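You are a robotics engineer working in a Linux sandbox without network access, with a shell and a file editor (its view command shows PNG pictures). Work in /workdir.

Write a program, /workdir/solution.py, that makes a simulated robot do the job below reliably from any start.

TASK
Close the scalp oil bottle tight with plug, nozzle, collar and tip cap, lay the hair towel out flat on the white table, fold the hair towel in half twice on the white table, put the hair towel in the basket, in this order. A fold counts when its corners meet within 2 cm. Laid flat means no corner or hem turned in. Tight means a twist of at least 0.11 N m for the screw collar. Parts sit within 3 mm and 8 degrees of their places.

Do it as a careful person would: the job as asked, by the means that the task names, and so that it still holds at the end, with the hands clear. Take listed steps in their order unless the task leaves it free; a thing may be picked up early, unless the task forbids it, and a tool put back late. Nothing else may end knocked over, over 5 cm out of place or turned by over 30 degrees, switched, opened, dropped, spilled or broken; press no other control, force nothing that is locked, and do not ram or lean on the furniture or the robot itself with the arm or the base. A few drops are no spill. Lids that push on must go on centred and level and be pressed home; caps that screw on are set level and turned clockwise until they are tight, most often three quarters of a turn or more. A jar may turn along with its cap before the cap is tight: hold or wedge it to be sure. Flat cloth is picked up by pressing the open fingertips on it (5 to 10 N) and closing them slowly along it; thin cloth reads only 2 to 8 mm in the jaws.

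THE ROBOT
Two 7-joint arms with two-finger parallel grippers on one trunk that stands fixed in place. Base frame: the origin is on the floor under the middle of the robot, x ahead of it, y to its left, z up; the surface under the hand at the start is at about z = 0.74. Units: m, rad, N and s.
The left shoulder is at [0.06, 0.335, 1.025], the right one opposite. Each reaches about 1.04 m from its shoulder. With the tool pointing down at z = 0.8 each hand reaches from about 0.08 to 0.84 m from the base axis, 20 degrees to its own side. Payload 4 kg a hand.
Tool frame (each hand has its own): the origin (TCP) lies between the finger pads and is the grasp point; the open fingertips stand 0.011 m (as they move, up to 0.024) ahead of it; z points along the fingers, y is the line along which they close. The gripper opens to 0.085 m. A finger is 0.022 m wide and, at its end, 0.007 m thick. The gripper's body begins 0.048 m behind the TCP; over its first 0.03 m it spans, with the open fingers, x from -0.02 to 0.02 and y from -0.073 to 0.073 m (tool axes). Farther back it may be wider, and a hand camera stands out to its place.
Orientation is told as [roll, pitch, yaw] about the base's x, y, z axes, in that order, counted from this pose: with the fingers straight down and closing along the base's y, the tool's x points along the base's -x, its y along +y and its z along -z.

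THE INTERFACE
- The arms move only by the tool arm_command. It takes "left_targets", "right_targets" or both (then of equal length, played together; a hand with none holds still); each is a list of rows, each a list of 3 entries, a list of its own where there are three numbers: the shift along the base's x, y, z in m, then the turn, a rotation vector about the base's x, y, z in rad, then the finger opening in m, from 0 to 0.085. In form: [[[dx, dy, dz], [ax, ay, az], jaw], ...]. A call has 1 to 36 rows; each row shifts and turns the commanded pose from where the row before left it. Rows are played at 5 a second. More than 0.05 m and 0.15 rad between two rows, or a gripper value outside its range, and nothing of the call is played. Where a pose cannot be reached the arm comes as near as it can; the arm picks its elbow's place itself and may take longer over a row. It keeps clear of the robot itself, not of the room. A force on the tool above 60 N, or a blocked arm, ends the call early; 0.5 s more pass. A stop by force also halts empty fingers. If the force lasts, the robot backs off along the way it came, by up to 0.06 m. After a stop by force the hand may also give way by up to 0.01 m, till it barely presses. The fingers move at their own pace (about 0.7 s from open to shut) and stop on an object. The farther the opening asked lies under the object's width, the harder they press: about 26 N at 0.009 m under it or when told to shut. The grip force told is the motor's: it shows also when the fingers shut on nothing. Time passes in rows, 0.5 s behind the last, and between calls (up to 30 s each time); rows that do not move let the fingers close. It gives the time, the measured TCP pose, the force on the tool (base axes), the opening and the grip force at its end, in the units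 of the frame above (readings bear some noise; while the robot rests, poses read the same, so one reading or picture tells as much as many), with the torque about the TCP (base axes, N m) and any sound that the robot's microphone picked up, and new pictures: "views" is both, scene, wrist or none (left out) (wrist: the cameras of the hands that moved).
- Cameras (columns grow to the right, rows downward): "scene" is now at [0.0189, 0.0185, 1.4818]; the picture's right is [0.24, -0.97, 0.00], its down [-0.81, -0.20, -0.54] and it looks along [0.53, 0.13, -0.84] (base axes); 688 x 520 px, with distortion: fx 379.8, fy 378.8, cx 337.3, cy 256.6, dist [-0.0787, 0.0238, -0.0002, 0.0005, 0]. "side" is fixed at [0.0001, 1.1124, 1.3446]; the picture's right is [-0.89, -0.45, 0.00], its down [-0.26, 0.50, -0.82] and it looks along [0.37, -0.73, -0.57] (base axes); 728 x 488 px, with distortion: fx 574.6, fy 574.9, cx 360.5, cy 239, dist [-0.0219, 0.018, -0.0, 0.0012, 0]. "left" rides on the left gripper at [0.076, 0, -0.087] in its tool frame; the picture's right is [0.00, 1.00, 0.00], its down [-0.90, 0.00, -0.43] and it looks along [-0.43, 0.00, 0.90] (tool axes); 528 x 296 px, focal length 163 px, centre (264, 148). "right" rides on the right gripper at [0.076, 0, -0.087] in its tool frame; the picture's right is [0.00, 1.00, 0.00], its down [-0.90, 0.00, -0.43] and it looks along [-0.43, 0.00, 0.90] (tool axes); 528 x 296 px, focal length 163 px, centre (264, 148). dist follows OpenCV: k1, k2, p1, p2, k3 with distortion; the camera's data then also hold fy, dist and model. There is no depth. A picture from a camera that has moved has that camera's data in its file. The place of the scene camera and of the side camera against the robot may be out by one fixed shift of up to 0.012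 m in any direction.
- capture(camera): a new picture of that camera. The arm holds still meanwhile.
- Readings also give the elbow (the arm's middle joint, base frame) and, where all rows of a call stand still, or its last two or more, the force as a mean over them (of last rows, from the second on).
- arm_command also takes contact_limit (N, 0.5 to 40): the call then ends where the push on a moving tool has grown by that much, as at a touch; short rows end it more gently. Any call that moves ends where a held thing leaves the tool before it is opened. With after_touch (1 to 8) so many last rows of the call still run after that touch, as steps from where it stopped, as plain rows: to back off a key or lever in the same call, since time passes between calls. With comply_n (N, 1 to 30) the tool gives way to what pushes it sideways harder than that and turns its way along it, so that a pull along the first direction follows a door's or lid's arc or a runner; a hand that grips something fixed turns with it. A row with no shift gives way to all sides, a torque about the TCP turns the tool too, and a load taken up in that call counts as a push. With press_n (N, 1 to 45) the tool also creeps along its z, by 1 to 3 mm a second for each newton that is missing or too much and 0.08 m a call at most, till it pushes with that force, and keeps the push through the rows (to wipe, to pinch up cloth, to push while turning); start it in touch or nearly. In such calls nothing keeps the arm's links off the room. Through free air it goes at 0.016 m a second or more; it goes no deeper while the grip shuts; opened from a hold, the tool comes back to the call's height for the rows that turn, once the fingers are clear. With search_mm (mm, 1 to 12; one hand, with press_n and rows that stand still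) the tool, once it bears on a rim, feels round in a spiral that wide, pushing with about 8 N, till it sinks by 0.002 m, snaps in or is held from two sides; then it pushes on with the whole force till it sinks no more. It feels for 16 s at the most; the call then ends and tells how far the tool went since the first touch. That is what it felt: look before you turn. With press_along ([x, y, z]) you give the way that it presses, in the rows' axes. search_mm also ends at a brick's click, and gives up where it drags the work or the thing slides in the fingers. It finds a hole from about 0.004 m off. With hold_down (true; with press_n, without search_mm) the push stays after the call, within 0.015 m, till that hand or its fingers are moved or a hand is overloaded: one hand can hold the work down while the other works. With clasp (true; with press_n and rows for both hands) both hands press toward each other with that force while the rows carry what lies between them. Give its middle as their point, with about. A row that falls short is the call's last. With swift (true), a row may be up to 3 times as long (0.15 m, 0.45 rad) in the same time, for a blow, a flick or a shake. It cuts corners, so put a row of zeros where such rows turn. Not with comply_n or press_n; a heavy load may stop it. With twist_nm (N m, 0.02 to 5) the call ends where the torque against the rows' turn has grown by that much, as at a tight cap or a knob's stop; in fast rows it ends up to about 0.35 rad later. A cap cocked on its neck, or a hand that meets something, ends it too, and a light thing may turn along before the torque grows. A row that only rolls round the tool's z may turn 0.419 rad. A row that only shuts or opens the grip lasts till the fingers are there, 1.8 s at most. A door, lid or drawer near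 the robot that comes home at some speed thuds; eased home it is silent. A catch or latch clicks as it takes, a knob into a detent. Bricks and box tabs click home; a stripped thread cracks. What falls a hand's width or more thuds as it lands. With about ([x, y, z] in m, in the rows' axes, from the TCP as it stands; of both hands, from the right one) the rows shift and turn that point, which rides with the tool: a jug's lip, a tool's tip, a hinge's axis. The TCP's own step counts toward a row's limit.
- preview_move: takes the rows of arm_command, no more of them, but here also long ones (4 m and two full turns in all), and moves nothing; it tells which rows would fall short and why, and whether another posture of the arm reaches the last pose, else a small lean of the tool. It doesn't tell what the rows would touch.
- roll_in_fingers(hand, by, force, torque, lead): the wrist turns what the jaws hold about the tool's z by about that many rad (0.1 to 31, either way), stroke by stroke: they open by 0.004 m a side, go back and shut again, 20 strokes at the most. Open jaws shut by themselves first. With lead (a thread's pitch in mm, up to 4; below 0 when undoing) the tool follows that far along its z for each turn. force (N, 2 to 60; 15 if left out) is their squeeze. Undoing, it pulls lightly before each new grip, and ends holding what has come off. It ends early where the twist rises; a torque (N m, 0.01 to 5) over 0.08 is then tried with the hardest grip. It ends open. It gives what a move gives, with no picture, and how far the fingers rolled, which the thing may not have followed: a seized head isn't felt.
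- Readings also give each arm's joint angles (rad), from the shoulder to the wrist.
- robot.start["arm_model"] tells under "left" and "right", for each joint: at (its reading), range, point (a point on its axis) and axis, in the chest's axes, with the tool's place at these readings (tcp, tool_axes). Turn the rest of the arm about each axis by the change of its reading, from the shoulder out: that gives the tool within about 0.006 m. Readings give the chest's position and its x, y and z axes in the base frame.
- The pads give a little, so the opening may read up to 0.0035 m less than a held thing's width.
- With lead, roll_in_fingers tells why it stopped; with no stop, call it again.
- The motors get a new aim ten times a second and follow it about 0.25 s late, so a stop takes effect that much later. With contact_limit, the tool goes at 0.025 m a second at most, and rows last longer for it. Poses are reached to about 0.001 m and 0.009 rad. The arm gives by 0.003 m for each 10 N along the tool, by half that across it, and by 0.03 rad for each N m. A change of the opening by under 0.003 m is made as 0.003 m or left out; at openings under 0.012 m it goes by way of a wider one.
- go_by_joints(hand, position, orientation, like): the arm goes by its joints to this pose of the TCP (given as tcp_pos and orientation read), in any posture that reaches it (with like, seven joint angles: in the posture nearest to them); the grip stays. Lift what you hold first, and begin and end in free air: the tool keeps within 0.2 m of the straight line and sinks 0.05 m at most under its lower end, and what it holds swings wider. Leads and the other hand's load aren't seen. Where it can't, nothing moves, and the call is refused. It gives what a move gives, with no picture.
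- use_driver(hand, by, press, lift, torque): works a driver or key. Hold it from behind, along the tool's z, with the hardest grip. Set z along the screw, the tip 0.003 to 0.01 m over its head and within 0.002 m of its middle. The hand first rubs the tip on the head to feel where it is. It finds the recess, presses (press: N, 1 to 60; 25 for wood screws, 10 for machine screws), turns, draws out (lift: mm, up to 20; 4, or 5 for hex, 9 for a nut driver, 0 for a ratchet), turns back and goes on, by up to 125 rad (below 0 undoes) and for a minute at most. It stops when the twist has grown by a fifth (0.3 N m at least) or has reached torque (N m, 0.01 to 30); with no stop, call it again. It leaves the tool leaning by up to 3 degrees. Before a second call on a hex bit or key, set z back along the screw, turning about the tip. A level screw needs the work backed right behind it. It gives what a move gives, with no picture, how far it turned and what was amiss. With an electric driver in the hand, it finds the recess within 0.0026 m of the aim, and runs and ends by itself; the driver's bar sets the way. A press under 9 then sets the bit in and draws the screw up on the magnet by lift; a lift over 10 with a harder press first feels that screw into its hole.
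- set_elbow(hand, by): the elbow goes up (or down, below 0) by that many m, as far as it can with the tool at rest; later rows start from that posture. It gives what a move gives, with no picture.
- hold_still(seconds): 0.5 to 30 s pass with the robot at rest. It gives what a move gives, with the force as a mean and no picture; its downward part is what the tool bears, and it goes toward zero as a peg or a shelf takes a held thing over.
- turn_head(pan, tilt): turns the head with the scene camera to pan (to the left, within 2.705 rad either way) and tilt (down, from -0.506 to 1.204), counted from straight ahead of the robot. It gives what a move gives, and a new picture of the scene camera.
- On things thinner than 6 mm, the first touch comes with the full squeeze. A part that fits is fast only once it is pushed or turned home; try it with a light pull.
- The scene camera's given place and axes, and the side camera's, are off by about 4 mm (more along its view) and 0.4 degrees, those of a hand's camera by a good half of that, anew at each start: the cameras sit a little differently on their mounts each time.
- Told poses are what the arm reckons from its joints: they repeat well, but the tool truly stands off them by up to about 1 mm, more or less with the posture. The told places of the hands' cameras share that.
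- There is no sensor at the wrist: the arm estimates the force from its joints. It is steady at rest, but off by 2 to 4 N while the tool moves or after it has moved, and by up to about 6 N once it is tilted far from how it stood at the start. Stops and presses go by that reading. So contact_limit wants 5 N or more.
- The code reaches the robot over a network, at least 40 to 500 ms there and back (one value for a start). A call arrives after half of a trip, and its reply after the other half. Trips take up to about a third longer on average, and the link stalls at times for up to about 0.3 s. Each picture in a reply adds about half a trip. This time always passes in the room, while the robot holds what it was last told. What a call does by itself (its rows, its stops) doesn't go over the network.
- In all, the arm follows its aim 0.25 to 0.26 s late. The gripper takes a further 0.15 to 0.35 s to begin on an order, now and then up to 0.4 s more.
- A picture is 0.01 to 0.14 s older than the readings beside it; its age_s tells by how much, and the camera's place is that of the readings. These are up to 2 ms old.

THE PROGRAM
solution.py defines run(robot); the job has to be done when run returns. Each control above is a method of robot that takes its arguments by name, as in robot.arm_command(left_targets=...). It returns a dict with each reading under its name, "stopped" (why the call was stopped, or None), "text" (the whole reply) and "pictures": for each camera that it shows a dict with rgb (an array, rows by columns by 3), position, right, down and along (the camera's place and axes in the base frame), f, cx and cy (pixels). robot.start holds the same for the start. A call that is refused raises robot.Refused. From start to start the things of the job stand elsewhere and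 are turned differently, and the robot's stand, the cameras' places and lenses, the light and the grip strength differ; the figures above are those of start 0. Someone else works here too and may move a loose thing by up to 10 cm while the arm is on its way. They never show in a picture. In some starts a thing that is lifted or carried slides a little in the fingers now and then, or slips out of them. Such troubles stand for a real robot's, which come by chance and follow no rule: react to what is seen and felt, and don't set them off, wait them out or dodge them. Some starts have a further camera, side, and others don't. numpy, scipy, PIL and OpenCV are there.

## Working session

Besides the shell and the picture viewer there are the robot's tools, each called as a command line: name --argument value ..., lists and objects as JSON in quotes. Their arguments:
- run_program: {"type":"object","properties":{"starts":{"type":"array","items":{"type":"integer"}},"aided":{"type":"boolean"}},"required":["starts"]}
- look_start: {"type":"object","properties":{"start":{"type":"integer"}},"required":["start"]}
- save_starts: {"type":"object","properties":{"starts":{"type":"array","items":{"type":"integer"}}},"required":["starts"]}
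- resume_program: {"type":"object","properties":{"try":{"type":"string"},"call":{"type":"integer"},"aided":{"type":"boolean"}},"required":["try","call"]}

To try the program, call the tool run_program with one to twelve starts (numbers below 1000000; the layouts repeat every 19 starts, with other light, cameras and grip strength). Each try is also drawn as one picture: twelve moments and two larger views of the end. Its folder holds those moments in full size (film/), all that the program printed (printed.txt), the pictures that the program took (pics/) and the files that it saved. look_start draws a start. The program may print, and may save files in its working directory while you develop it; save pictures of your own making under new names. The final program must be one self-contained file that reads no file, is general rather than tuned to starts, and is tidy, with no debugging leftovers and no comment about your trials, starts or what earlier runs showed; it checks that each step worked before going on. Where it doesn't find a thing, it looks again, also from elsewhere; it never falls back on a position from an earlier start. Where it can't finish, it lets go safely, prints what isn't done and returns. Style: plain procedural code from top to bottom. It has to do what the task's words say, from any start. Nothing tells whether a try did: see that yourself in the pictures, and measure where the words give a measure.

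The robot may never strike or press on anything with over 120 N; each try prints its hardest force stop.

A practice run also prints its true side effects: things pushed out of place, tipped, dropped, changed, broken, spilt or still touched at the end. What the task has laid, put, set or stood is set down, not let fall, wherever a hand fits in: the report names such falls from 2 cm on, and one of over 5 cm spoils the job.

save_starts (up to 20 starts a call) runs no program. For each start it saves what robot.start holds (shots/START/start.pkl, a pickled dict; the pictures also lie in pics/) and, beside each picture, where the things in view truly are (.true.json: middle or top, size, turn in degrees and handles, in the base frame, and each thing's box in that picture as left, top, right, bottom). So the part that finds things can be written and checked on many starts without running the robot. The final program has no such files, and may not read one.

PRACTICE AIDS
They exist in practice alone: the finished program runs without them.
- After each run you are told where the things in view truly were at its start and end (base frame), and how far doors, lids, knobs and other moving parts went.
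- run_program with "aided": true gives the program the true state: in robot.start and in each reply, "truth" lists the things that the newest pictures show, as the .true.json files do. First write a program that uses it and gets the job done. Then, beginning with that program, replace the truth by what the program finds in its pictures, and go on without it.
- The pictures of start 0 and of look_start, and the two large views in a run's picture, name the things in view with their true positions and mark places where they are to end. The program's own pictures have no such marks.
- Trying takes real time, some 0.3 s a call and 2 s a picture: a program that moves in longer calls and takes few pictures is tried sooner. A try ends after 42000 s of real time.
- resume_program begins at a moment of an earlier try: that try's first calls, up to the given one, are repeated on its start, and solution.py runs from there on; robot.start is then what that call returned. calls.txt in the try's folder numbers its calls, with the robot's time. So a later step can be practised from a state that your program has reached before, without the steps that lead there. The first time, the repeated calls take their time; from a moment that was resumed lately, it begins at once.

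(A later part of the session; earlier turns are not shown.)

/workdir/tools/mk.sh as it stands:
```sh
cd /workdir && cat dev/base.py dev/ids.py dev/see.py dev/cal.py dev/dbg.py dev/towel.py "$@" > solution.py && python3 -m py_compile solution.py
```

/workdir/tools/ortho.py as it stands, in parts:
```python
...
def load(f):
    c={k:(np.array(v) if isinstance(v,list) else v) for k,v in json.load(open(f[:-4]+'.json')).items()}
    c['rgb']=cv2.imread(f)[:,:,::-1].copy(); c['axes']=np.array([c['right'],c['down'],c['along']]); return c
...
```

```bash
cd /workdir && cat dev/towel.py dev/r2.py
```

```text
TABLE = 0.74
LONG, SHORT = 0.454, 0.297
SLANT = np.arctan2(SHORT, LONG)
CELL = 0.002
INSET = 0.027
FLAP = 0.035


def across(vector):
    return np.array([-vector[1], vector[0]])


def spun(vector, angle):
    return rot([0, 0, angle])[:2, :2] @ vector


def at_height(xy, z):
    return np.concatenate([xy, np.full((*xy.shape[:-1], 1), z)], -1)


def grid(middle, size, cell=CELL):
    steps = np.arange(-size / 2, size / 2, cell)
    return np.stack(np.meshgrid(middle[0] + steps, middle[1] + steps, indexing="ij"), -1)


def teal(rgb):
    tone = tones(rgb)
    return (tone[..., 1] < -0.2) & (tone[..., 2] - tone[..., 1] > 0.2)


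def towel_outline(picture, middle, z):
    """The towel's outline, anticlockwise with a point every 2 mm, or None."""
    xy = grid(middle, 0.8)
    rgb = sample(picture, at_height(xy, z))
    mask = ndimage.binary_opening(teal(rgb), np.ones((3, 3)))
    if mask.sum() * CELL ** 2 < 0.008:
        return None
    green = rgb[..., 1] - rgb[..., 0]
    mask |= ndimage.binary_dilation(mask, iterations=3) & (green > 0.4 * np.median(green[mask]))
    mask = cv2.morphologyEx(mask.astype(np.uint8), cv2.MORPH_CLOSE, cv2.getStructuringElement(cv2.MORPH_ELLIPSE, (9, 9)))
    best = max(cv2.findContours(mask, cv2.RETR_EXTERNAL, cv2.CHAIN_APPROX_NONE)[0], key=cv2.contourArea)
    line = ndimage.gaussian_filter1d(xy[best[:, 0, 1], best[:, 0, 0]], 1.5, axis=0, mode="wrap")
    if cv2.contourArea(line.astype(np.float32), True) < 0:
        line = line[::-1]
    run = np.r_[0, np.cumsum(np.linalg.norm(np.diff(line, axis=0), axis=1))]
    return np.stack([np.interp(np.arange(0, run[-1], CELL), run, line[:, i]) for i in range(2)], 1)


def edge_gap(picture, point, outward, z, reach):
    """How far outward of a point the towel's edge runs; NaN if none is seen within reach."""
    steps = np.arange(-reach - 0.008, reach + 0.008, 0.0005)
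    xy = point + steps[:, None, None] * outward + np.linspace(-0.008, 0.008, 5)[:, None] * across(outward)
    rgb = sample(picture, at_height(xy, z)).mean(1)
    last = max(np.flatnonzero(teal(rgb)), default=0)
    if not 16 <= last < len(steps) - 16:
        return np.nan
    green = (rgb[:, 1] - rgb[:, 0])[last - 16:last + 16]
    return steps[last - 16] + 0.0005 * np.sum(green > (green[:6].mean() + green[-6:].mean()) / 2)


def corner_seen(picture, guess, outwards, z, reach):
    """A corner of the towel near a guess, from the two edges that face outwards; the guess where they aren't seen."""
    for inside in (reach + 0.012, INSET):
        for out, other in (outwards, outwards[::-1]):
            guess = guess + out * np.nan_to_num(edge_gap(picture, guess - inside * other, out, z, reach))
    return guess


def tips_of(outline, span=0.045):
    """The outline's tips: index, place, inner angle and the heading into the cloth."""
    count = int(span / CELL)
    onward, back = np.roll(outline, -count, 0) - outline, np.roll(outline, count, 0) - outline
    start = np.arctan2(onward[:, 1], onward[:, 0])
    angle = (np.arctan2(back[:, 1], back[:, 0]) - start) % (2 * np.pi)
    least = (angle == ndimage.minimum_filter1d(angle, 2 * count, mode="wrap")) & (angle < 2.3)
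    return [{"at": i, "xy": outline[i], "angle": angle[i], "into": start[i] + angle[i] / 2} for i in np.flatnonzero(least)]


def straight_hems(outline):
    """The hems that run straight from tip to tip."""
    hems = []
    for first, second in itertools.permutations(tips_of(outline), 2):
        chord = second["xy"] - first["xy"]
        inward, span = across(unit(chord)), np.linalg.norm(chord)
        between = np.roll(outline, -first["at"], 0)[:(second["at"] - first["at"]) % len(outline) + 1]
        bulge = np.abs((between - first["xy"]) @ inward).max()
        blunt = [abs(tip["angle"] - 1.62) for tip in (first, second)]
        length, leg = (SHORT, LONG) if span < 0.34 else (LONG, SHORT)
        flaw = abs(span - length + 0.006) + bulge + 0.03 * sum(blunt)
        if bulge < 0.04 and min(blunt) < 0.45 and ((outline - first["xy"]) @ inward).max() > 0.72 * leg:
            hems.append({"tips": (first, second), "body": heading(inward), "leg": leg, "lack": length - 0.006 - span,
                         "flaw": flaw, "clean": flaw < 0.05 and max(blunt) < 0.45})
    return hems


def four_corners(outline):
    """The corners of the four straight sides that fit an outline (near right, far right, far left, near left), and its worst gap."""
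    box = cv2.boxPoints(cv2.minAreaRect(outline.astype(np.float32))).astype(float)
    along = unit(max(np.roll(box, -1, 0) - box, key=lambda side: unit(side)[0]))
    axes = np.array([along, across(along)])
    local = outline @ axes.T
    low, high = local.min(0), local.max(0)
    side = np.argmin(np.hstack([local - low, high - local]), 1)
    inner = np.abs(local - (low + high) / 2) < (high - low) / 2 - 0.02
    lines = []
    for k in (0, 1, 2, 3):
        own = local[(side == k) & inner[:, 1 - k % 2]]
        slope, offset = np.polyfit(own[:, 1 - k % 2], own[:, k % 2], 1) if len(own) > 9 else (0, np.r_[low, high][k])
        lines.append([1, -slope, offset] if k % 2 == 0 else [-slope, 1, offset])
    lines = np.array(lines)
    corners = np.array([np.linalg.solve(lines[[k, k - 3], :2], lines[[k, k - 3], 2]) for k in range(4)]) @ axes
    bulge = np.abs(local @ lines[:, :2].T - lines[:, 2]).min(1).max()
    return corners, max(bulge, *[np.linalg.norm(outline - corner, axis=1).min() for corner in corners])


def side_lengths(corners):
    """The lengths of the right, far, left and near side."""
    return np.linalg.norm(np.roll(corners, -1, 0) - corners, axis=1)


def lies_flat(outline):
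    corners, gap = four_corners(outline)
    log("flat?", side_lengths(corners).round(3), round(gap, 4))
    return gap < 0.012 and np.abs(side_lengths(corners) - [LONG, SHORT, LONG, SHORT]).max() < 0.015


def aside(hand):
    return pose_at(hand, (0.46, place["towel"][1] + (0.36 if hand == "left" else -0.36), 1.02))


def raised(hand):
    here = pose_of(hand)
    return pose_at(hand, (*here[:2], max(here[2], 0.93)), here[3])


def look_at_towel(robot, middle, z=TABLE + 0.004, height=1.12):
    above = pose_at("left", (*(middle + [0, 0.02]), height), -np.pi / 2)
    paths = {"left": [raised("left"), above], "right": [raised("right"), aside("right")]}
    picture = travel(robot, paths, jaw=OPEN, views="wrist")["pictures"]["left"]
    outline = towel_outline(picture, middle, z)
    seen(outline, picture, middle, z)
    for hand, path in paths.items():
        straighten(robot, hand, path[-1])
    return outline


def at_tip(tip):
    """A grip is a place and the heading along which the fingers close."""
    return {"xy": tip["xy"] + 0.042 * toward(tip["into"]), "closing": tip["into"] + np.pi / 2}


def on_hem(corner, other, body, depth, inset=INSET):
    """The grip on a hem next to a corner, with what a closer look at that corner needs."""
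    outwards = (-toward(body), across(toward(body)) * np.sign((corner - other) @ across(toward(body))))
    return {"xy": corner - depth * outwards[0] - inset * outwards[1], "closing": body, "corner": corner, "outwards": outwards}


def grip_yaws(grips, end, turn):
    """For each hand the yaw that closes the fingers as wanted, suits its wrist and keeps its camera off the other hand."""
    middle = np.mean([grip["xy"] for grip in grips.values()], 0)

    def cost(yaws):
        strain, spots = 0, []
        for (hand, grip), yaw in zip(grips.items(), yaws):
            last = end + spun(grip["xy"] - middle, turn)
            strain += max(abs(yaw - easy_yaw(hand, grip["xy"])), abs(yaw + turn - easy_yaw(hand, last))) ** 3
            spots.append(np.array([grip["xy"], grip["xy"] - 0.076 * toward(yaw)]))
        gap = np.linalg.norm(spots[0][:, None] - spots[-1], axis=2).min() if len(spots) > 1 else 1
        return strain + 1000 * max(0, 0.13 - gap)

    choices = [[nearest_turn(grip["closing"] - np.pi / 2, -np.pi, np.pi) + k * np.pi for k in (-1, 0, 1)] for grip in grips.values()]
    return dict(zip(grips, min(itertools.product(*choices), key=cost)))


def holds(hand):
    return not jaws[hand] and width(hand) > 0.0015


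def pinch(robot, grips, yaws, layers):
    """Looks again at the grips from close by, presses the open fingertips on the cloth and closes them along it."""
    jaw, press, height = (0.058, 8, 0.031) if layers == 1 else (V["jaw2"], 11, 0.037)

    def over(hand, z):
        return level_pose(hand, (*grips[hand]["xy"], TABLE + z), yaws[hand])

    closer = [hand for hand in grips if "corner" in grips[hand]]
    travel(robot, {hand: [over(hand, 0.19), over(hand, 0.11)] for hand in grips}, jaw=jaw, views="wrist" if closer else "none")
    for hand in closer:
        grip = grips[hand]
        change = corner_seen(now["pictures"][hand], grip["corner"], grip["outwards"], TABLE + 0.003 * layers, 0.02) - grip["corner"]
        grip["xy"] = grip["xy"] + change
        log("   closer", hand, ((grip["corner"] + change) * 1000).round(1), (change * 1000).round(1))
    travel(robot, {hand: [over(hand, height + 0.03), over(hand, height)] for hand in grips}, step=0.02)
    gaps = [jaw] * 6 + list(np.linspace(jaw, 0.028, 5)[1:]) + [0]
    for _ in range(4):
        if not play(robot, {hand: [still(gap)[0] for gap in gaps] for hand in grips}, press_n=press)["stopped"]:
            break
        log("pinch stopped", now["stopped"])
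        gaps = [gap for gap in gaps[:-1] if gap < max(map(width, grips))] + [0]
    for hand in grips:
        show("pinched", hand)


def carry(robot, hold, stations, **options):
    """Takes the hands that hold the towel through stations of their middle: place, height over the table and turn."""
    paths = {hand: [pose_at(hand, (*(xy + spun(arm, turn)), TABLE + z), yaw + turn) for xy, z, turn in stations]
             for hand, (arm, yaw) in hold.items()}
    reply = travel(robot, paths, **options)
    log("carry", *brief(reply), [(pose_of(hand).round(3).tolist(), width(hand), now[hand + "_force"]) for hand in hold])
    if options.get("views"):
        corners("carried")
    return not reply["stopped"] and all(map(holds, hold))


def let_go(robot, hands, jaw=0.058):
    play(robot, {hand: still(jaw) for hand in hands})
    travel(robot, {hand: [shifted(pose_of(hand), dz=0.1)] for hand in hands}, step=0.03)


def take_hold(robot, grips, end, turn=0.0, layers=1, wider=0.0):
    """Pinches the towel and lifts it a little, to carry it to end and turn it on the way.

    Gives each hand's offset from the middle of the grips and its yaw, as they are to be there, or None."""
    pinch(robot, grips, grip_yaws(grips, end, turn), layers)
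    middle = np.mean([grip["xy"] for grip in grips.values()], 0)
    hold = {hand: (spun(grip["xy"] - middle + wider / 2 * unit(grip["xy"] - middle), turn), pose_of(hand)[3] + turn) for hand, grip in grips.items()}
    if min(map(width, grips)) > (0.0015 if layers == 1 else 0.006) and carry(robot, hold, [(middle, 0.055, -turn)], step=0.02):
        return hold
    log("MISSED")
    let_go(robot, grips)
    return None


def take_up(robot, grips, body, trail, start, top, rise, wider=0.0):
    """Lifts the towel by rise toward its body and lets it hang from top over start. The heading body is turned to trail."""
    middle = np.mean([grip["xy"] for grip in grips.values()], 0)
    turn = nearest_turn(trail - body, 0)
    hold = take_hold(robot, grips, start, turn, wider=wider)
    if hold is None:
        return None
    over = middle + rise * toward(body)
    if carry(robot, hold, [(over, top, -turn), ((over + start) / 2, top, -turn / 2), (start, top, 0)], step=0.03):
        play(robot, {hand: still(0, 4) for hand in grips}, views="scene")
        corners("hang")
        return hold
    return recover(robot)


def recover(robot):
    """Lays the towel back on the table after a hand has lost it."""
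    log("RECOVER")
    hand = next(filter(holds, HANDS), None)
    free = [other for other in HANDS if other != hand]
    play(robot, {other: still(OPEN) for other in free})
    travel(robot, {other: [raised(other), aside(other)] for other in free})
    if hand:
        way = toward(SLANT if hand == "left" else -SLANT)
        hold = {hand: (np.zeros(2), pose_of(hand)[3])}
        carry(robot, hold, [(tcp(hand)[:2], 0.4, 0), (place["towel"] - 0.2 * way, 0.54, 0)], step=0.03)
        carry(robot, hold, [(place["towel"] + 0.225 * way, 0.035, 0)], step=0.02)
        let_go(robot, [hand])


def relay(robot, grips, body, tail, trail, reach, drag, rise, wider=0.0):
    """Takes the towel up and trails it out: its tail ends at tail, toward the heading trail, and the hands reach before it."""
    way = [(-drag - 0.02, reach + 0.037), (0.015 - drag, reach + 0.003), (0.045, reach - 0.02),
           (reach - 0.075, 0.09), (reach - 0.025, V["low"] + 0.01), (reach, V["low"])]
    stations = [(tail - gone * toward(trail), z, 0) for gone, z in way]
    hold = take_up(robot, grips, body, trail, stations[0][0], reach + 0.05, rise, wider)
    if hold is None:
        return False
    if not carry(robot, hold, stations, step=0.015):
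        recover(robot)
        return False
    let_go(robot, grips)
    return True


def lay_by_hem(robot, hem, depth):
    """Lays the towel out by its near hem, toward the robot, or by its left one, toward the left."""
    lack, leg, trail = hem["lack"], hem["leg"], hem["trail"]
    turned_in = hem["clean"] and lack > 0.014
    inset = min(lack + 0.015, 0.05) if turned_in else INSET
    grips = {hand: at_tip(tip) if tip["angle"] < 1.2 else on_hem(tip["xy"], other["xy"], hem["body"], depth, inset)
             for hand, (tip, other) in zip(HANDS, (hem["tips"], hem["tips"][::-1]))}
    tail = place["towel"] + leg / 2 * toward(trail) - [0, 0.02 if leg == LONG else 0]
    reach = leg - FLAP - (0 if hem["clean"] else 0.01)
    return relay(robot, grips, hem["body"], tail, trail, reach, 0.01, leg / 2, 0.006 if turned_in else np.clip(lack + 0.002, 0, 0.012))


def flatten(robot, looked):
    """Lays the towel out by a tip, then by its diagonal, then by its hems until it lies flat. Gives its outline or None."""
    middle = place["towel"]
    last, misses = None, 0
    for _ in range(V["actions"]):
        outline = look_at_towel(robot, looked)
        looked = middle
        if lies_flat(outline):
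            return outline
        tips = tips_of(outline)
        ends = max(itertools.combinations(tips, 2), key=lambda pair: np.linalg.norm(pair[0]["xy"] - pair[1]["xy"]), default=None)
        hems = straight_hems(outline) if cv2.contourArea(outline.astype(np.float32)) > 0.27 * LONG * SHORT else []
        for hem in hems:
            hem["trail"] = -np.pi / 2 if hem["leg"] == SHORT else 0.0
        hems = [hem for hem in hems if np.cos(hem["body"] - hem["trail"]) > 0.5 and hem["trail"] != last
                and (hem["clean"] or (hem["trail"] == 0 and hem["flaw"] < 0.14))]
        if hems and last != "tip" and misses < 3:
            hem = min(hems, key=lambda hem: hem["flaw"] + 0.05 * (not hem["clean"]))
            step = hem["trail"]
            log("ACTION hem", round(step, 1), hem["clean"], round(hem["flaw"], 3), round(hem["lack"], 3), [round(float(tip["angle"]), 2) for tip in hem["tips"]])
            done = lay_by_hem(robot, hem, V["depth"] + 0.005 * misses)
        elif ends and last != "diagonal" and misses < 2 and np.linalg.norm(ends[0]["xy"] - ends[1]["xy"]) > 0.485:
            pair = sorted(ends, key=lambda tip: -tip["xy"] @ toward(1.0))
            line = pair[0]["xy"] - pair[1]["xy"]
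            step, trail = "diagonal", SLANT + np.pi / 2
            log("ACTION", step)
            done = relay(robot, dict(zip(HANDS, map(at_tip, pair))), heading(across(line)), middle + 0.24 * toward(trail), trail, 0.24, 0, 0,
                         np.clip(0.55 - np.linalg.norm(line), 0, 0.04))
        else:
            tips.sort(key=lambda tip: -np.linalg.norm(tip["xy"] - outline.mean(0)))
            tip = min(tips, key=lambda tip: tip["xy"] @ toward(SLANT)) if last == "tip" and not misses else tips[misses % len(tips)]
            step = "tip"
            log("ACTION", step)
            done = relay(robot, {"left": at_tip(tip)}, tip["into"], middle - 0.235 * toward(SLANT), SLANT + np.pi, 0.46, 0.055, 0.09)
        last, misses = (step, 0) if done else (last, misses + 1)
    return None


def lower_onto(robot, hold, grips, guesses, outwards, z, offsets, way, lead):
    """Looks at the corners that the held ones are to meet, and brings these down on them along a way."""
    ahead = outwards["left"][0]
    targets = {hand: corner_seen(now["pictures"][hand], guesses[hand], outwards[hand], z, 0.04) for hand in HANDS}
    log("   targets", [(t * 1000).round(1) for t in targets.values()])
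    targets = {hand: targets[hand] - INSET * outwards[hand][1] + offsets[hand] for hand in HANDS}
    turn = nearest_turn(heading(targets["left"] - targets["right"]) - heading(hold["left"][0]), 0)
    end = np.mean([targets[hand] - spun(hold[hand][0], turn) for hand in lead], 0)
    log("AIM", end.round(4), round(turn, 3))
    for back, height in way:
        if not carry(robot, hold, [(end - back * spun(ahead, turn), height, turn)], step=0.012, views="both"):
            recover(robot)
            return False
    let_go(robot, grips)
    return True


def fold_once(robot, outline):
    """Takes the towel up by its near hem, combs its tail over the table's edge, lays half of it down and brings the hem back."""
    right, _, _, left = four_corners(outline)[0]
    body = heading(across(right - left))
    grips = {"left": on_hem(left, right, body, V["depth"]), "right": on_hem(right, left, body, V["depth"])}
    tail, ahead = np.array([place["edge"] + 0.035, place["towel"][1] - 0.007]), toward(0)
    hang = LONG - FLAP + 0.015
    hold = take_up(robot, grips, body, 0, tail - 0.07 * ahead, hang + 0.03, 0.1, 0.002)
    if hold is None:
        return False
    for way in V["way1"]:
        if not carry(robot, hold, [(tail + gone * ahead, z, 0) for gone, z in way], step=0.015, views="both"):
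            recover(robot)
            return False
    outwards = {hand: (-ahead, sign * across(ahead)) for hand, sign in zip(HANDS, (1, -1))}
    guesses = {hand: tail + SHORT / 2 * outwards[hand][1] for hand in HANDS}
    offset = V["beyond1"] * ahead + V["shift"] * across(ahead)
    return lower_onto(robot, hold, grips, guesses, outwards, TABLE + 0.003, dict.fromkeys(HANDS, offset), V["land1"], HANDS)


def fold_twice(robot, outline):
    """Pinches both layers at the right side and carries them over to the left side."""
    near, far, far_left, near_left = four_corners(outline)[0]
    ahead = across(unit(far - near))
    depths = V["depth2"]
    grips = {"left": on_hem(far, near, heading(ahead), depths[0]), "right": on_hem(near, far, heading(ahead), depths[1])}
    middle = np.mean([grip["xy"] for grip in grips.values()], 0)
    hold = take_hold(robot, grips, middle + 0.2 * ahead, layers=2)
    if hold is None:
        return False
    for way in V["way2"]:
        if not carry(robot, hold, [(middle + gone * ahead, z, 0) for gone, z in way], step=0.015, views="both"):
            recover(robot)
            return False
    outwards = {hand: (ahead, grips[hand]["outwards"][1]) for hand in HANDS}
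    guesses = {"left": far_left - 0.03 * ahead, "right": near_left - 0.03 * ahead}
    offsets = {"left": -V["beyond2"][0] * ahead, "right": -(V["beyond2"][1] + V["shift"]) * ahead}
    return lower_onto(robot, hold, grips, guesses, outwards, TABLE + 0.009, offsets, V["land2"], ["right"])


def stow(robot, outline):
    near, far = four_corners(outline)[0][:2]
    inward, nose = across(unit(far - near)), (near + far) / 2

    def clamp(xy, z, way, lean=0.78):
        return np.array([*xy, z, heading(way) - 1.5 * np.pi, lean * way[1], -lean * way[0]])

    move(robot, "right", clamp(nose - 0.06 * inward, 0.93, inward), clamp(nose - 0.03 * inward, 0.83, inward), jaw=0.07)
    move(robot, "right", clamp(nose - 0.005 * inward, 0.786, inward), clamp(nose + V["nose"] * inward, 0.786, inward), step=0.012)
    play(robot, {"right": still(0.05) + still(0.03) + still(0)}, views="scene")
    show("clamped", "right")
    corners("clamped")
    basket, way = place["basket"], toward(np.pi / 2)
    move(robot, "right", clamp(nose + 0.03 * inward, 0.95, inward, V["lean"]), step=0.015, views="scene")
    show("lifted", "right")
    corners("lifted")
    for y, z, lean in V["stow"]:
        move(robot, "right", clamp(basket + y * way, z, way, lean), step=0.015, views="scene")
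        show("stow", "right")
        corners("stow")
    play(robot, {"right": still(0.045)})
    move(robot, "right", clamp(basket - 0.09 * way, 0.835, way), clamp(basket - 0.1 * way, 0.93, way), step=0.015)
    show("left basket", "right")


def run(robot):
    begin(robot)
    V.update(actions=9, depth=0.010, low=0.035, shift=0.016, beyond1=0.035, jaw2=0.07, depth2=(0.012, 0.022), beyond2=(0.04, 0.055), nose=0.022, lean=0.9,
             way1=[[(-0.07, 0.41), (0.06, 0.41)], [(0.255, 0.2)], [(0.17, 0.175)]], land1=[(0.075, 0.13), (0.03, 0.075), (0.0, 0.045)],
             way2=[[(0.03, 0.075), (0.115, 0.125)]], land2=[(0.042, 0.105), (0.012, 0.072), (0.0, 0.06)],
             stow=[(0.03, 0.95, 0.9), (0.02, 0.9, 0.9), (-0.03, 0.85, 0.85), (-0.065, 0.8, 0.78)])
    log("START", V, mounts)
    T = np.array([0.665, 0.172])
    place.update(towel=T + [-0.11, -0.033], edge=T[0] - 0.35, basket=np.array(truth("basket")["centre"][:2]))
    outline = towel_outline(now["pictures"]["left"], place["towel"], TABLE + 0.004)
    note(robot.start)
    outline = towel_outline(now["pictures"]["left"], place["towel"], TABLE + 0.004)
    seen(outline, now["pictures"]["left"], place["towel"], TABLE + 0.004)
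    lies_flat(outline)
    if not fold_once(robot, outline):
        return
    outline = look_at_towel(robot, place["towel"] - [0.09, 0.0], TABLE + 0.008, 1.02)
    log("FOLD1", now["clock"])
    if not fold_twice(robot, outline):
        return
    outline = look_at_towel(robot, place["towel"] + [-0.09, 0.04], TABLE + 0.02, 0.98)
    log("FOLD2", now["clock"])
    move(robot, "left", aside("left"))
    stow(robot, outline)
    log("STOWED", now["clock"])
    move(robot, "right", pose_at("right", (*place["basket"], 1.0), -np.pi), jaw=OPEN, views="both")
    corners("END")
```

```bash
cd /workdir && sed -i 's/max() < 0.015$/max() < 0.011/' dev/towel.py && grep -n "0.011" dev/towel.py && sh tools/mk.sh dev/r2.py && sed -n 38,46p runs/029_start6/calls.txt | cut -c1-200; nproc; free -g
```

```text
126:    return gap < 0.012 and np.abs(side_lengths(corners) - [LONG, SHORT, LONG, SHORT]).max() < 0.011
38 133.8 s arm_command
39 135.2 s arm_command
40 142.3 s arm_command
41 144.1 s arm_command
42 146.0 s arm_command
43 150.2 s arm_command
44 155.7 s arm_command
45 156.9 s arm_command
46 170.1 s arm_command
2
               total        used        free      shared  buff/cache   available
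Mem:               3           0           3           0           0           3
Swap:              0           0           0
```

resume_program --try "029_start6" --call 43 --aided true

```text
start 6: the program ran to its end; ended at 253 s after 38 calls; force stops 0; side effects: none; picture: runs/030_start6/film.png
truly, at the start (base frame, m): scalp oil bottle middle [0.557, 0.481, 0.794], turned -91.0 degrees; nozzle middle [0.487, 0.452, 0.763], turned -91.0 degrees; drip plug middle [0.488, 0.51, 0.753], turned -91.0 degrees; screw collar middle [0.425, 0.455, 0.753], turned -91.0 degrees; tip cap middle [0.428, 0.511, 0.752], turned -91.0 degrees; hair towel middle [0.529, 0.164, 0.766], its own corners [[0.596, 0.236, 0.743], [0.527, 0.178, 0.743], [0.398, 0.239, 0.743], [0.573, 0.116, 0.783]], 20% lying open; white table top [0.665, 0.172, 0.74], turned 90.0 degrees; towel basket top [0.495, -0.188, 0.744], turned -90.0 degrees; basket middle [0.495, -0.188, 0.762], turned -90.0 degrees; small yellow tray middle [0.497, 0.482, 0.745], turned -91.0 degrees
truly, at the end (base frame, m): scalp oil bottle middle [0.557, 0.481, 0.794], turned -91.0 degrees; nozzle middle [0.487, 0.452, 0.763], turned -91.0 degrees; drip plug middle [0.488, 0.51, 0.753], turned -91.0 degrees; screw collar middle [0.425, 0.455, 0.753], turned -91.0 degrees; tip cap middle [0.428, 0.511, 0.752], turned -91.0 degrees; hair towel middle [0.506, -0.192, 0.766], its own corners [[0.411, -0.141, 0.749], [0.447, -0.116, 0.747], [0.443, -0.16, 0.747], [0.405, -0.146, 0.747]], 22% lying open; white table top [0.665, 0.172, 0.74], turned 90.0 degrees; towel basket top [0.496, -0.194, 0.744], turned -90.0 degrees; basket middle [0.496, -0.194, 0.762], turned -90.0 degrees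; small yellow tray middle [0.497, 0.482, 0.745], turned -91.0 degrees; mini blender base middle [0.739, -0.103, 0.782], turned -90.0 degrees; yellow t-shirt middle [0.722, 0.433, 0.772], its own corners (two of the hem, then the upper outer ends) [[0.801, 0.438, 0.741], [0.729, 0.429, 0.741], [0.673, 0.531, 0.741], [0.777, 0.356, 0.741]], the middle of its top edge [0.638, 0.456, 0.745], 21% lying open; brush cushion middle [0.584, -0.547, 0.746], turned -5.0 degrees
```

```bash
cd /workdir && cut -c1-260 runs/030_start6/log.txt; ls runs/030_start6/pics | tr '\n' ' '
```

```text
START {'actions': 9, 'depth': 0.01, 'low': 0.035, 'shift': 0.016, 'beyond1': 0.035, 'jaw2': 0.07, 'depth2': (0.012, 0.022), 'beyond2': (0.04, 0.055), 'nose': 0.022, 'lean': 0.9, 'way1': [[(-0.07, 0.41), (0.06, 0.41)], [(0.255, 0.2)], [(0.17, 0.175)]], 'land1':
   look 1 150.2 [[341, 6, 743], [350, 301, 746], [797, 296, 749], [798, 4, 743]] 1.0 box [[350, 301], [341, 6], [798, 4], [797, 296]] top 0.749
   quad [[342, 4], [796, 2], [797, 293], [348, 295]] 0.0065 tips [([0.344, 0.01], 1.7), ([0.794, 0.009], 1.71), ([0.794, 0.294], 1.69), ([0.349, 0.299], 1.56)] hems [(1.6, 0.016), (3.1, 0.015), (-1.6, 0.012), (-0.0, 0.009)]
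flat? [0.454 0.292 0.449 0.292] 0.0065
   closer left [347.1 300.7] [-0.9  5.5]
   closer right [340.2   4.2] [-2.   0.5]
pinched t 160.7 r 1312 l [0.359, 0.273, 0.767, -1.593, -0.007, -0.009] F [-0.3, 0.2, 7.7] w 0.0043 38.3
pinched t 160.7 r 1313 r [0.352, 0.031, 0.768, -1.595, 0.003, -0.009] F [1.9, 0.7, 7.3] w 0.0039 39.2
carry [([0.354, 0.275, 0.791, -1.592, 0.005, 0.011], 0.0043, [-0.7, -0.1, 0.4]), ([0.349, 0.029, 0.792, -1.593, -0.004, 0.01], 0.0039, [0.7, 1.2, 0.7])]
carry [([0.28, 0.256, 1.204, -1.576, -0.007, -0.017], 0.0043, [-0.6, -1.0, -0.2]), ([0.28, 0.01, 1.204, -1.58, 0.033, -0.023], 0.0039, [0.8, 0.8, 0.0])]
   hang 169.5 [[277, -13, 1177], [278, 283, 1180], [303, 286, 759], [266, -7, 760]] 0.06 box [[266, -7], [284, -14], [303, 286], [278, 283]] top 1.197
carry [([0.41, 0.254, 1.15, -1.576, 0.001, -0.007], 0.0043, [-1.0, -0.9, 1.0]), ([0.41, 0.009, 1.15, -1.574, 0.0, 0.004], 0.0039, [-0.6, 0.9, -0.3])]
   carried 172.8 [[406, -14, 1124], [408, 282, 1126], [303, 284, 743], [311, -10, 748]] 0.25 box [[303, 284], [311, -10], [413, -15], [413, 279]] top 1.143
carry [([0.605, 0.255, 0.94, -1.567, 0.002, -0.002], 0.0043, [-0.6, 1.1, 1.4]), ([0.603, 0.011, 0.94, -1.573, 0.002, -0.005], 0.0039, [0.6, -0.5, 0.1])]
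   carried 177.6 [[600, -13, 914], [603, 282, 916], [337, 287, 743], [336, -9, 751]] 0.63 box [[337, 287], [336, -9], [608, -13], [608, 280]] top 0.934
carry [([0.522, 0.254, 0.916, -1.576, 0.0, 0.009], 0.0043, [0.4, -0.3, 0.0]), ([0.518, 0.01, 0.916, -1.572, -0.002, 0.002], 0.0039, [0.7, 0.0, 0.6])]
   carried 179.7 [[515, -14, 890], [519, 282, 892], [337, 287, 743], [336, -9, 751]] 0.57 box [[337, 287], [336, -9], [582, -14], [583, 283]] top 0.909
   targets [array([333.5, 287.5]), array([331.5, -10. ])]
AIM [0.3675 0.1548] -0.004
carry [([0.443, 0.276, 0.87, -1.576, 0.001, -0.0], 0.0043, [-0.2, -0.4, 0.6]), ([0.443, 0.032, 0.87, -1.574, -0.002, 0.002], 0.0039, [0.9, 0.7, 1.0])]
   carried 182.1 [[440, 8, 844], [440, 304, 846], [337, 287, 743], [336, -9, 751]] 0.53 box [[336, -9], [551, -10], [577, 284], [337, 287]] top 0.863
carry [([0.398, 0.277, 0.815, -1.576, -0.004, -0.005], 0.0043, [-1.0, 0.7, 1.7]), ([0.395, 0.032, 0.815, -1.585, -0.002, 0.0], 0.0039, [0.8, 0.5, 1.5])]
   carried 184.1 [[392, 8, 789], [396, 304, 791], [336, 287, 743], [336, -9, 751]] 0.53 box [[336, 287], [336, -9], [552, -10], [565, 285]] top 0.808
carry [([0.368, 0.277, 0.785, -1.576, 0.004, -0.004], 0.0043, [-0.2, -0.6, 0.1]), ([0.367, 0.032, 0.785, -1.583, 0.005, 0.002], 0.0039, [0.8, 0.6, 0.4])]
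   carried 185.7 [[364, 9, 759], [366, 304, 762], [332, 286, 743], [336, -9, 750]] 0.52 box [[332, 286], [336, -9], [552, -4], [555, 291]] top 0.779
   look 2 192.1 [[341, 11, 749], [335, 302, 746], [331, 286, 743], [336, -9, 751]] 0.52 box [[335, 302], [336, -9], [552, -4], [555, 291]] top 0.764
   quad [[337, -7], [557, -6], [553, 291], [332, 304]] 0.007 tips [([0.337, -0.006], 1.61), ([0.553, -0.012], 1.51), ([0.554, 0.289], 1.65), ([0.336, 0.301], 1.61)] hems []
FOLD1 192.1
   closer left [554.8  -7.8] [-2.5 -2. ]
   closer right [332.8 -10.4] [-4.5 -3. ]
pinched t 205.1 r 1717 l [0.529, 0.005, 0.77, -3.131, 0.005, -0.005] F [-0.4, 3.1, 11.7] w 0.0129 38.8
pinched t 205.1 r 1717 r [0.362, 0.015, 0.77, 0.011, 0.014, -0.005] F [0.5, 2.1, 11.9] w 0.0074 26.6
carry [([0.526, 0.004, 0.788, -3.135, -0.002, 0.005], 0.0101, [-1.7, 1.7, 0.5]), ([0.358, 0.009, 0.79, 0.012, -0.008, 0.002], 0.0074, [0.4, 0.8, 0.1])]
carry [([0.529, 0.121, 0.865, -3.127, -0.003, 0.002], 0.0101, [-0.2, 0.5, 0.7]), ([0.363, 0.129, 0.864, 0.003, -0.004, 0.003], 0.0074, [0.6, -0.4, 0.6])]
   carried 209.2 [[335, 127, 868], [337, 268, 746], [333, 252, 743], [348, 127, 848]] 0.3 box [[331, 105], [559, 98], [559, 255], [337, 268]] top 0.873
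   targets [array([561.9, 262. ]), array([331.7, 256.6])]
AIM [0.4416 0.2027] 0.248
carry [([0.535, 0.179, 0.845, -2.887, -0.001, -0.002], 0.0101, [-1.8, 0.5, 0.8]), ([0.37, 0.144, 0.845, 0.26, 0.0, 0.0], 0.007, [0.0, 1.2, 0.5])]
   carried 211.2 [[343, 136, 849], [337, 268, 746], [333, 251, 743], [356, 139, 829]] 0.28 box [[337, 268], [335, 106], [563, 115], [559, 256]] top 0.854
carry [([0.527, 0.208, 0.812, -2.88, -0.002, -0.001], 0.0101, [-1.2, 0.8, 0.2]), ([0.362, 0.175, 0.812, 0.262, 0.0, 0.0], 0.007, [0.7, -0.1, 1.8])]
   carried 212.8 [[335, 166, 816], [337, 268, 746], [333, 251, 743], [348, 170, 796]] 0.27 box [[337, 268], [335, 109], [561, 130], [559, 256]] top 0.821
carry [([0.525, 0.22, 0.8, -2.882, 0.003, 0.001], 0.0101, [-1.4, 1.1, 0.6]), ([0.359, 0.186, 0.8, 0.262, 0.0, 0.0], 0.007, [1.3, -0.2, 2.6])]
   carried 214.1 [[332, 177, 805], [337, 268, 746], [333, 251, 743], [346, 181, 784]] 0.26 box [[337, 268], [335, 111], [561, 130], [559, 258]] top 0.809
   look 3 223.1 [[324, 242, 754], [337, 268, 746], [332, 251, 743], [327, 243, 760]] 0.27 box [[337, 268], [335, 109], [561, 130], [558, 258]] top 0.776
   quad [[331, 109], [558, 123], [551, 268], [329, 265]] 0.0138 tips [([0.331, 0.11], 1.5), ([0.558, 0.132], 1.78), ([0.541, 0.27], 1.82), ([0.344, 0.265], 2.04)] hems []
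FOLD2 223.1
clamped t 233.7 r 1989 r [0.443, 0.138, 0.787, -3.082, 0.781, 0.047] F [4.3, 1.6, 0.3] w 0.0074 39.0
   clamped 233.7 [[323, 246, 754], [336, 274, 746], [331, 255, 743], [325, 247, 760]] 0.25 box [[336, 274], [344, 113], [552, 130], [560, 260]] top 0.788
lifted t 236.7 r 2033 r [0.443, 0.147, 0.949, -3.079, 0.89, 0.056] F [5.1, 2.0, -1.1] w 0.007 38.6
   lifted 236.7 [[394, 174, 800], [408, 196, 773], [416, 153, 766], [385, 180, 818]] 0.13 box [[418, 251], [367, 111], [538, 129], [515, 223]] top 0.95
stow t 241.7 r 2107 r [0.496, -0.158, 0.949, -3.144, 0.906, -0.005] F [5.2, 2.3, -1.2] w 0.007 39.3
   stow 241.7 [[453, -145, 800], [473, -134, 761], [483, -171, 767], [438, -133, 818]] 0.13 box [[400, -146], [417, -189], [593, -177], [570, -92]] top 0.95
stow t 243.2 r 2135 r [0.495, -0.168, 0.9, -3.14, 0.899, 0.001] F [5.2, 2.6, -0.2] w 0.007 38.5
   stow 243.2 [[435, -132, 757], [460, -104, 747], [467, -167, 747], [437, -127, 769]] 0.14 box [[453, -84], [412, -192], [594, -189], [575, -106]] top 0.901
stow t 244.9 r 2161 r [0.496, -0.218, 0.85, -3.144, 0.854, 0.0] F [4.5, 2.4, -0.8] w 0.007 39.0
   stow 244.9 [[411, -133, 751], [448, -109, 747], [444, -150, 747], [410, -134, 757]] 0.19 box [[431, -99], [420, -229], [597, -232], [597, -118]] top 0.851
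stow t 246.6 r 2188 r [0.494, -0.253, 0.8, -3.135, 0.778, 0.002] F [3.8, 2.3, -0.5] w 0.007 39.1
   stow 246.6 [[413, -134, 749], [446, -109, 747], [443, -154, 747], [408, -139, 747]] 0.22 box [[433, -101], [435, -243], [605, -249], [603, -124]] top 0.8
left basket t 250.7 r 2228 r [0.494, -0.288, 0.927, -3.142, 0.784, -0.0] F [2.2, 1.2, -1.0] w 0.0452 0.0
STOWED 250.7
   END 253.2 [[411, -141, 749], [447, -116, 747], [443, -160, 747], [405, -146, 747]] 0.22 box [[433, -108], [436, -250], [607, -256], [606, -130]] top 0.804
062_left.json 062_left.png 062_right.json 062_right.png 064_left.json 064_left.png 064_right.json 064_right.png 070_scene.json 070_scene.png 071_left.json 071_left.png 071_right.json 071_right.png 071_scene.json 071_scene.png 072_left.json 072_left.png 072_right.json 072_right.png 072_scene.json 072_scene.png 073_left.json 073_left.png 073_right.json 073_right.png 073_scene.json 073_scene.png 074_left.json 074_left.png 074_right.json 074_right.png 074_scene.json 074_scene.png 075_left.json 075_left.png 075_right.json 075_right.png 075_scene.json 075_scene.png 076_left.json 076_left.png 076_right.json 076_right.png 076_scene.json 076_scene.png 079_left.json 079_left.png 079_right.json 079_right.png 080_left.json 080_left.png 080_right.json 080_right.png 085_left.json 085_left.png 085_right.json 085_right.png 085_scene.json 085_scene.png 086_left.json 086_left.png 086_right.json 086_right.png 086_scene.json 086_scene.png 087_left.json 087_left.png 087_right.json 087_right.png 087_scene.json 087_scene.png 088_left.json 088_left.png 088_right.json 088_right.png 088_scene.json 088_scene.png 091_left.json 091_left.png 091_right.json 091_right.png 096_scene.json 096_scene.png 097_scene.json 097_scene.png 098_scene.json 098_scene.png 099_scene.json 099_scene.png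 100_scene.json 100_scene.png 101_scene.json 101_scene.png 104_right.json 104_right.png 104_scene.json 104_scene.png 
```

View /workdir/runs/030_start6/film.png

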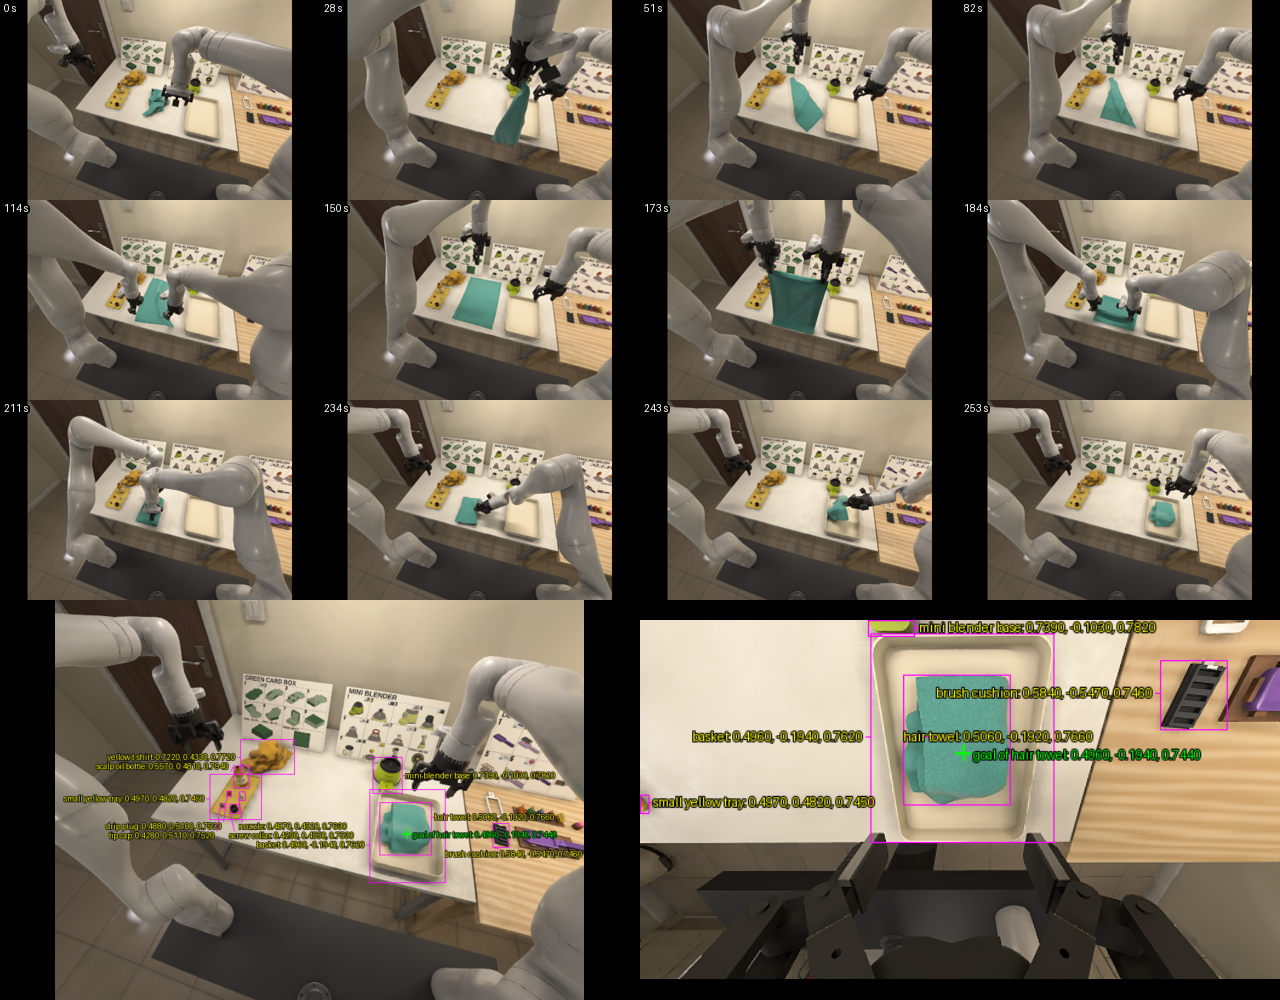

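```bash
cd /workdir && python3 - <<'E'
import cv2,numpy as np
a=[cv2.imread(f'runs/030_start6/look0{i}.png') for i in (2,3)]
a=[cv2.resize(x[100:300,100:300],(600,600),interpolation=cv2.INTER_CUBIC) for x in a]
b=[cv2.imread(f'runs/030_start6/pics/{n}.png') for n in ('085_left','085_right','088_left','088_right')]
b=np.vstack([np.hstack(b[:2]),np.hstack(b[2:])])
b=cv2.resize(b,(1200,int(b.shape[0]*1200/b.shape[1])))
cv2.imwrite('v/a.png',np.vstack([np.hstack(a),b]))
E
```

```text
(no output)
```

View /workdir/v/a.png

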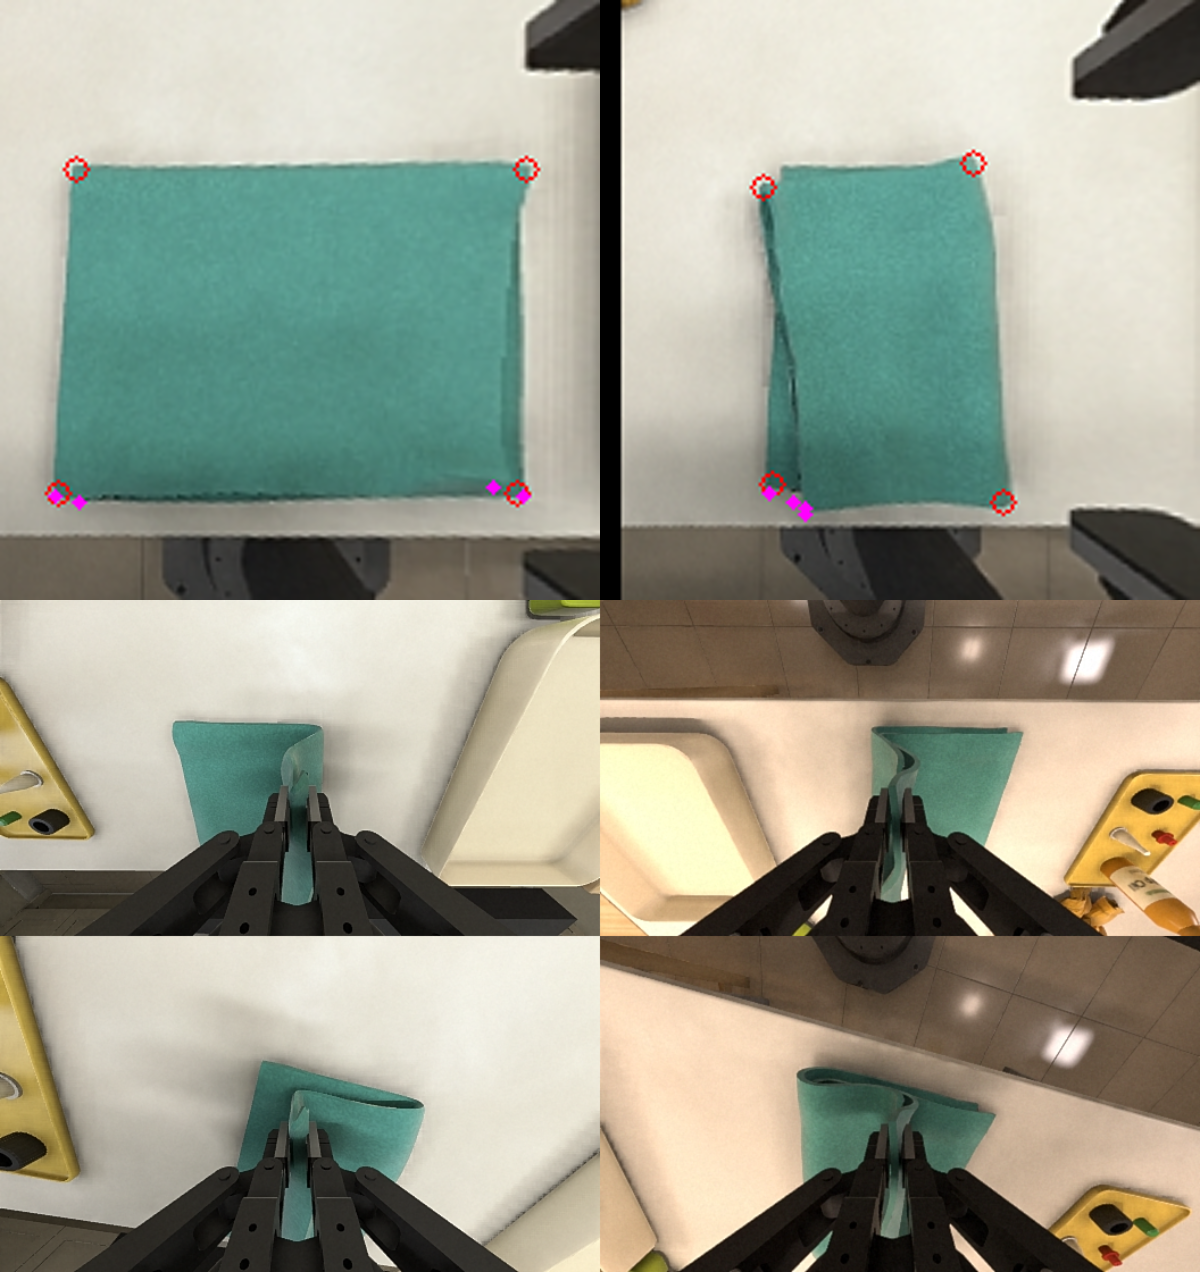

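```bash
cd /workdir && head -1 runs/030_start6/log.txt | cut -c380-700; sed -n 52,84p runs/030_start6/calls.txt | tr '\n' ';'; cat tools/ortho.py | head -30; cat tools/layouts.json | head -c 600; python3 - <<'E'
import json
L=json.load(open('/workdir/tools/layouts.json'))
print(type(L))
E
```

```text
012, 0.072), (0.0, 0.06)], 'stow': [(0.03, 0.95, 0.9), (0.02, 0.9, 0.9), (-0.03, 0.85, 0.85), (-0.065, 0.8, 0.78)]} {'left': array([1.16480172e-03, 8.14707726e-05, 3.02655042e-03]), 'right': array([ 0.00261846, -0.0018152 , -0.00137384])}
52 179.7 s arm_command;53 182.1 s arm_command;54 184.1 s arm_command;55 185.7 s arm_command;56 187.7 s arm_command;57 189.3 s arm_command;58 192.1 s arm_command;59 197.7 s arm_command;60 199.5 s arm_command;61 205.1 s arm_command;62 206.6 s arm_command;63 209.2 s arm_command;64 211.2 s arm_command;65 212.8 s arm_command;66 214.1 s arm_command;67 215.9 s arm_command;68 217.3 s arm_command;69 223.1 s arm_command;70 226.5 s arm_command;71 229.1 s arm_command;72 231.3 s arm_command;73 233.7 s arm_command;74 236.7 s arm_command;75 241.7 s arm_command;76 243.2 s arm_command;77 244.9 s arm_command;78 246.6 s arm_command;79 248.0 s arm_command;80 250.7 s arm_command;81 253.2 s arm_command;import cv2,json,sys,numpy as np
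def load(f):
    c={k:(np.array(v) if isinstance(v,list) else v) for k,v in json.load(open(f[:-4]+'.json')).items()}
    c['rgb']=cv2.imread(f)[:,:,::-1].copy(); c['axes']=np.array([c['right'],c['down'],c['along']]); return c
def project(c,P):
    d=P-c['position']; z=d@c['along']; x=d@c['right']/z; y=d@c['down']/z
    if 'dist' in c:
        k1,k2,p1,p2,k3=c['dist']; r=x*x+y*y; s=1+k1*r+k2*r*r+k3*r**3
        x,y=x*s+2*p1*x*y+p2*(r+2*x*x),y*s+p1*(r+2*y*y)+2*p2*x*y
    return np.stack([np.where(z>0,c['cx']+c['f']*x,-9),c['cy']+c.get('fy',c['f'])*y],-1)
def ortho(c,x0=0.25,x1=1.05,y0=-0.4,y1=0.7,res=0.0015,z=0.742):
    X,Y=np.meshgrid(np.arange(x1,x0,-res),np.arange(y1,y0,-res),indexing='ij')
    uv=project(c,np.stack([X,Y,X*0+z],-1)).astype(np.float32)
    im=cv2.remap(c['rgb'][:,:,::-1].copy(),uv[...,0],uv[...,1],cv2.INTER_LINEAR)
    for x in np.arange(np.ceil(x0*10)/10,x1,.1):
        v=int((x1-x)/res); cv2.putText(im,'%.1f'%x,(0,v+4),0,.4,(0,0,255))
        for y in np.arange(np.ceil(y0*10)/10,y1,.1): cv2.circle(im,(int((y1-y)/res),v),1,(0,0,255),-1)
    for y in np.arange(np.ceil(y0*10)/10,y1,.1): cv2.putText(im,'%.1f'%y,(int((y1-y)/res)-10,10),0,.4,(0,0,255))
    return im
if __name__=='__main__':
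    cv2.imwrite('v/a.png',np.hstack([ortho(load(f)) for f in sys.argv[1:]]))
{"0": {"scalp oil bottle": {"name": "scalp oil bottle", "centre": [0.564, 0.478, 0.794], "size": [0.042, 0.042, 0.1], "yaw": -93.0, "tilt": 0, "foot_top_z": [0.744, 0.844], "box": [229, 128, 253, 162]}, "nozzle": {"name": "nozzle", "centre": [0.492, 0.452, 0.763], "size": [0.022, 0.022, 0.038], "yaw": -93.0, "tilt": 0, "foot_top_z": [0.744, 0.782], "box": [225, 101, 235, 111]}, "drip plug": {"name": "drip plug", "centre": [0.496, 0.51, 0.753], "size": [0.02, 0.02, 0.019], "yaw": -93.0, "tilt": 0, "foot_top_z": [0.744, 0.763], "box": [252, 104, 262, 113]}, "screw collar": {"name": "screw collar<class 'dict'>
```

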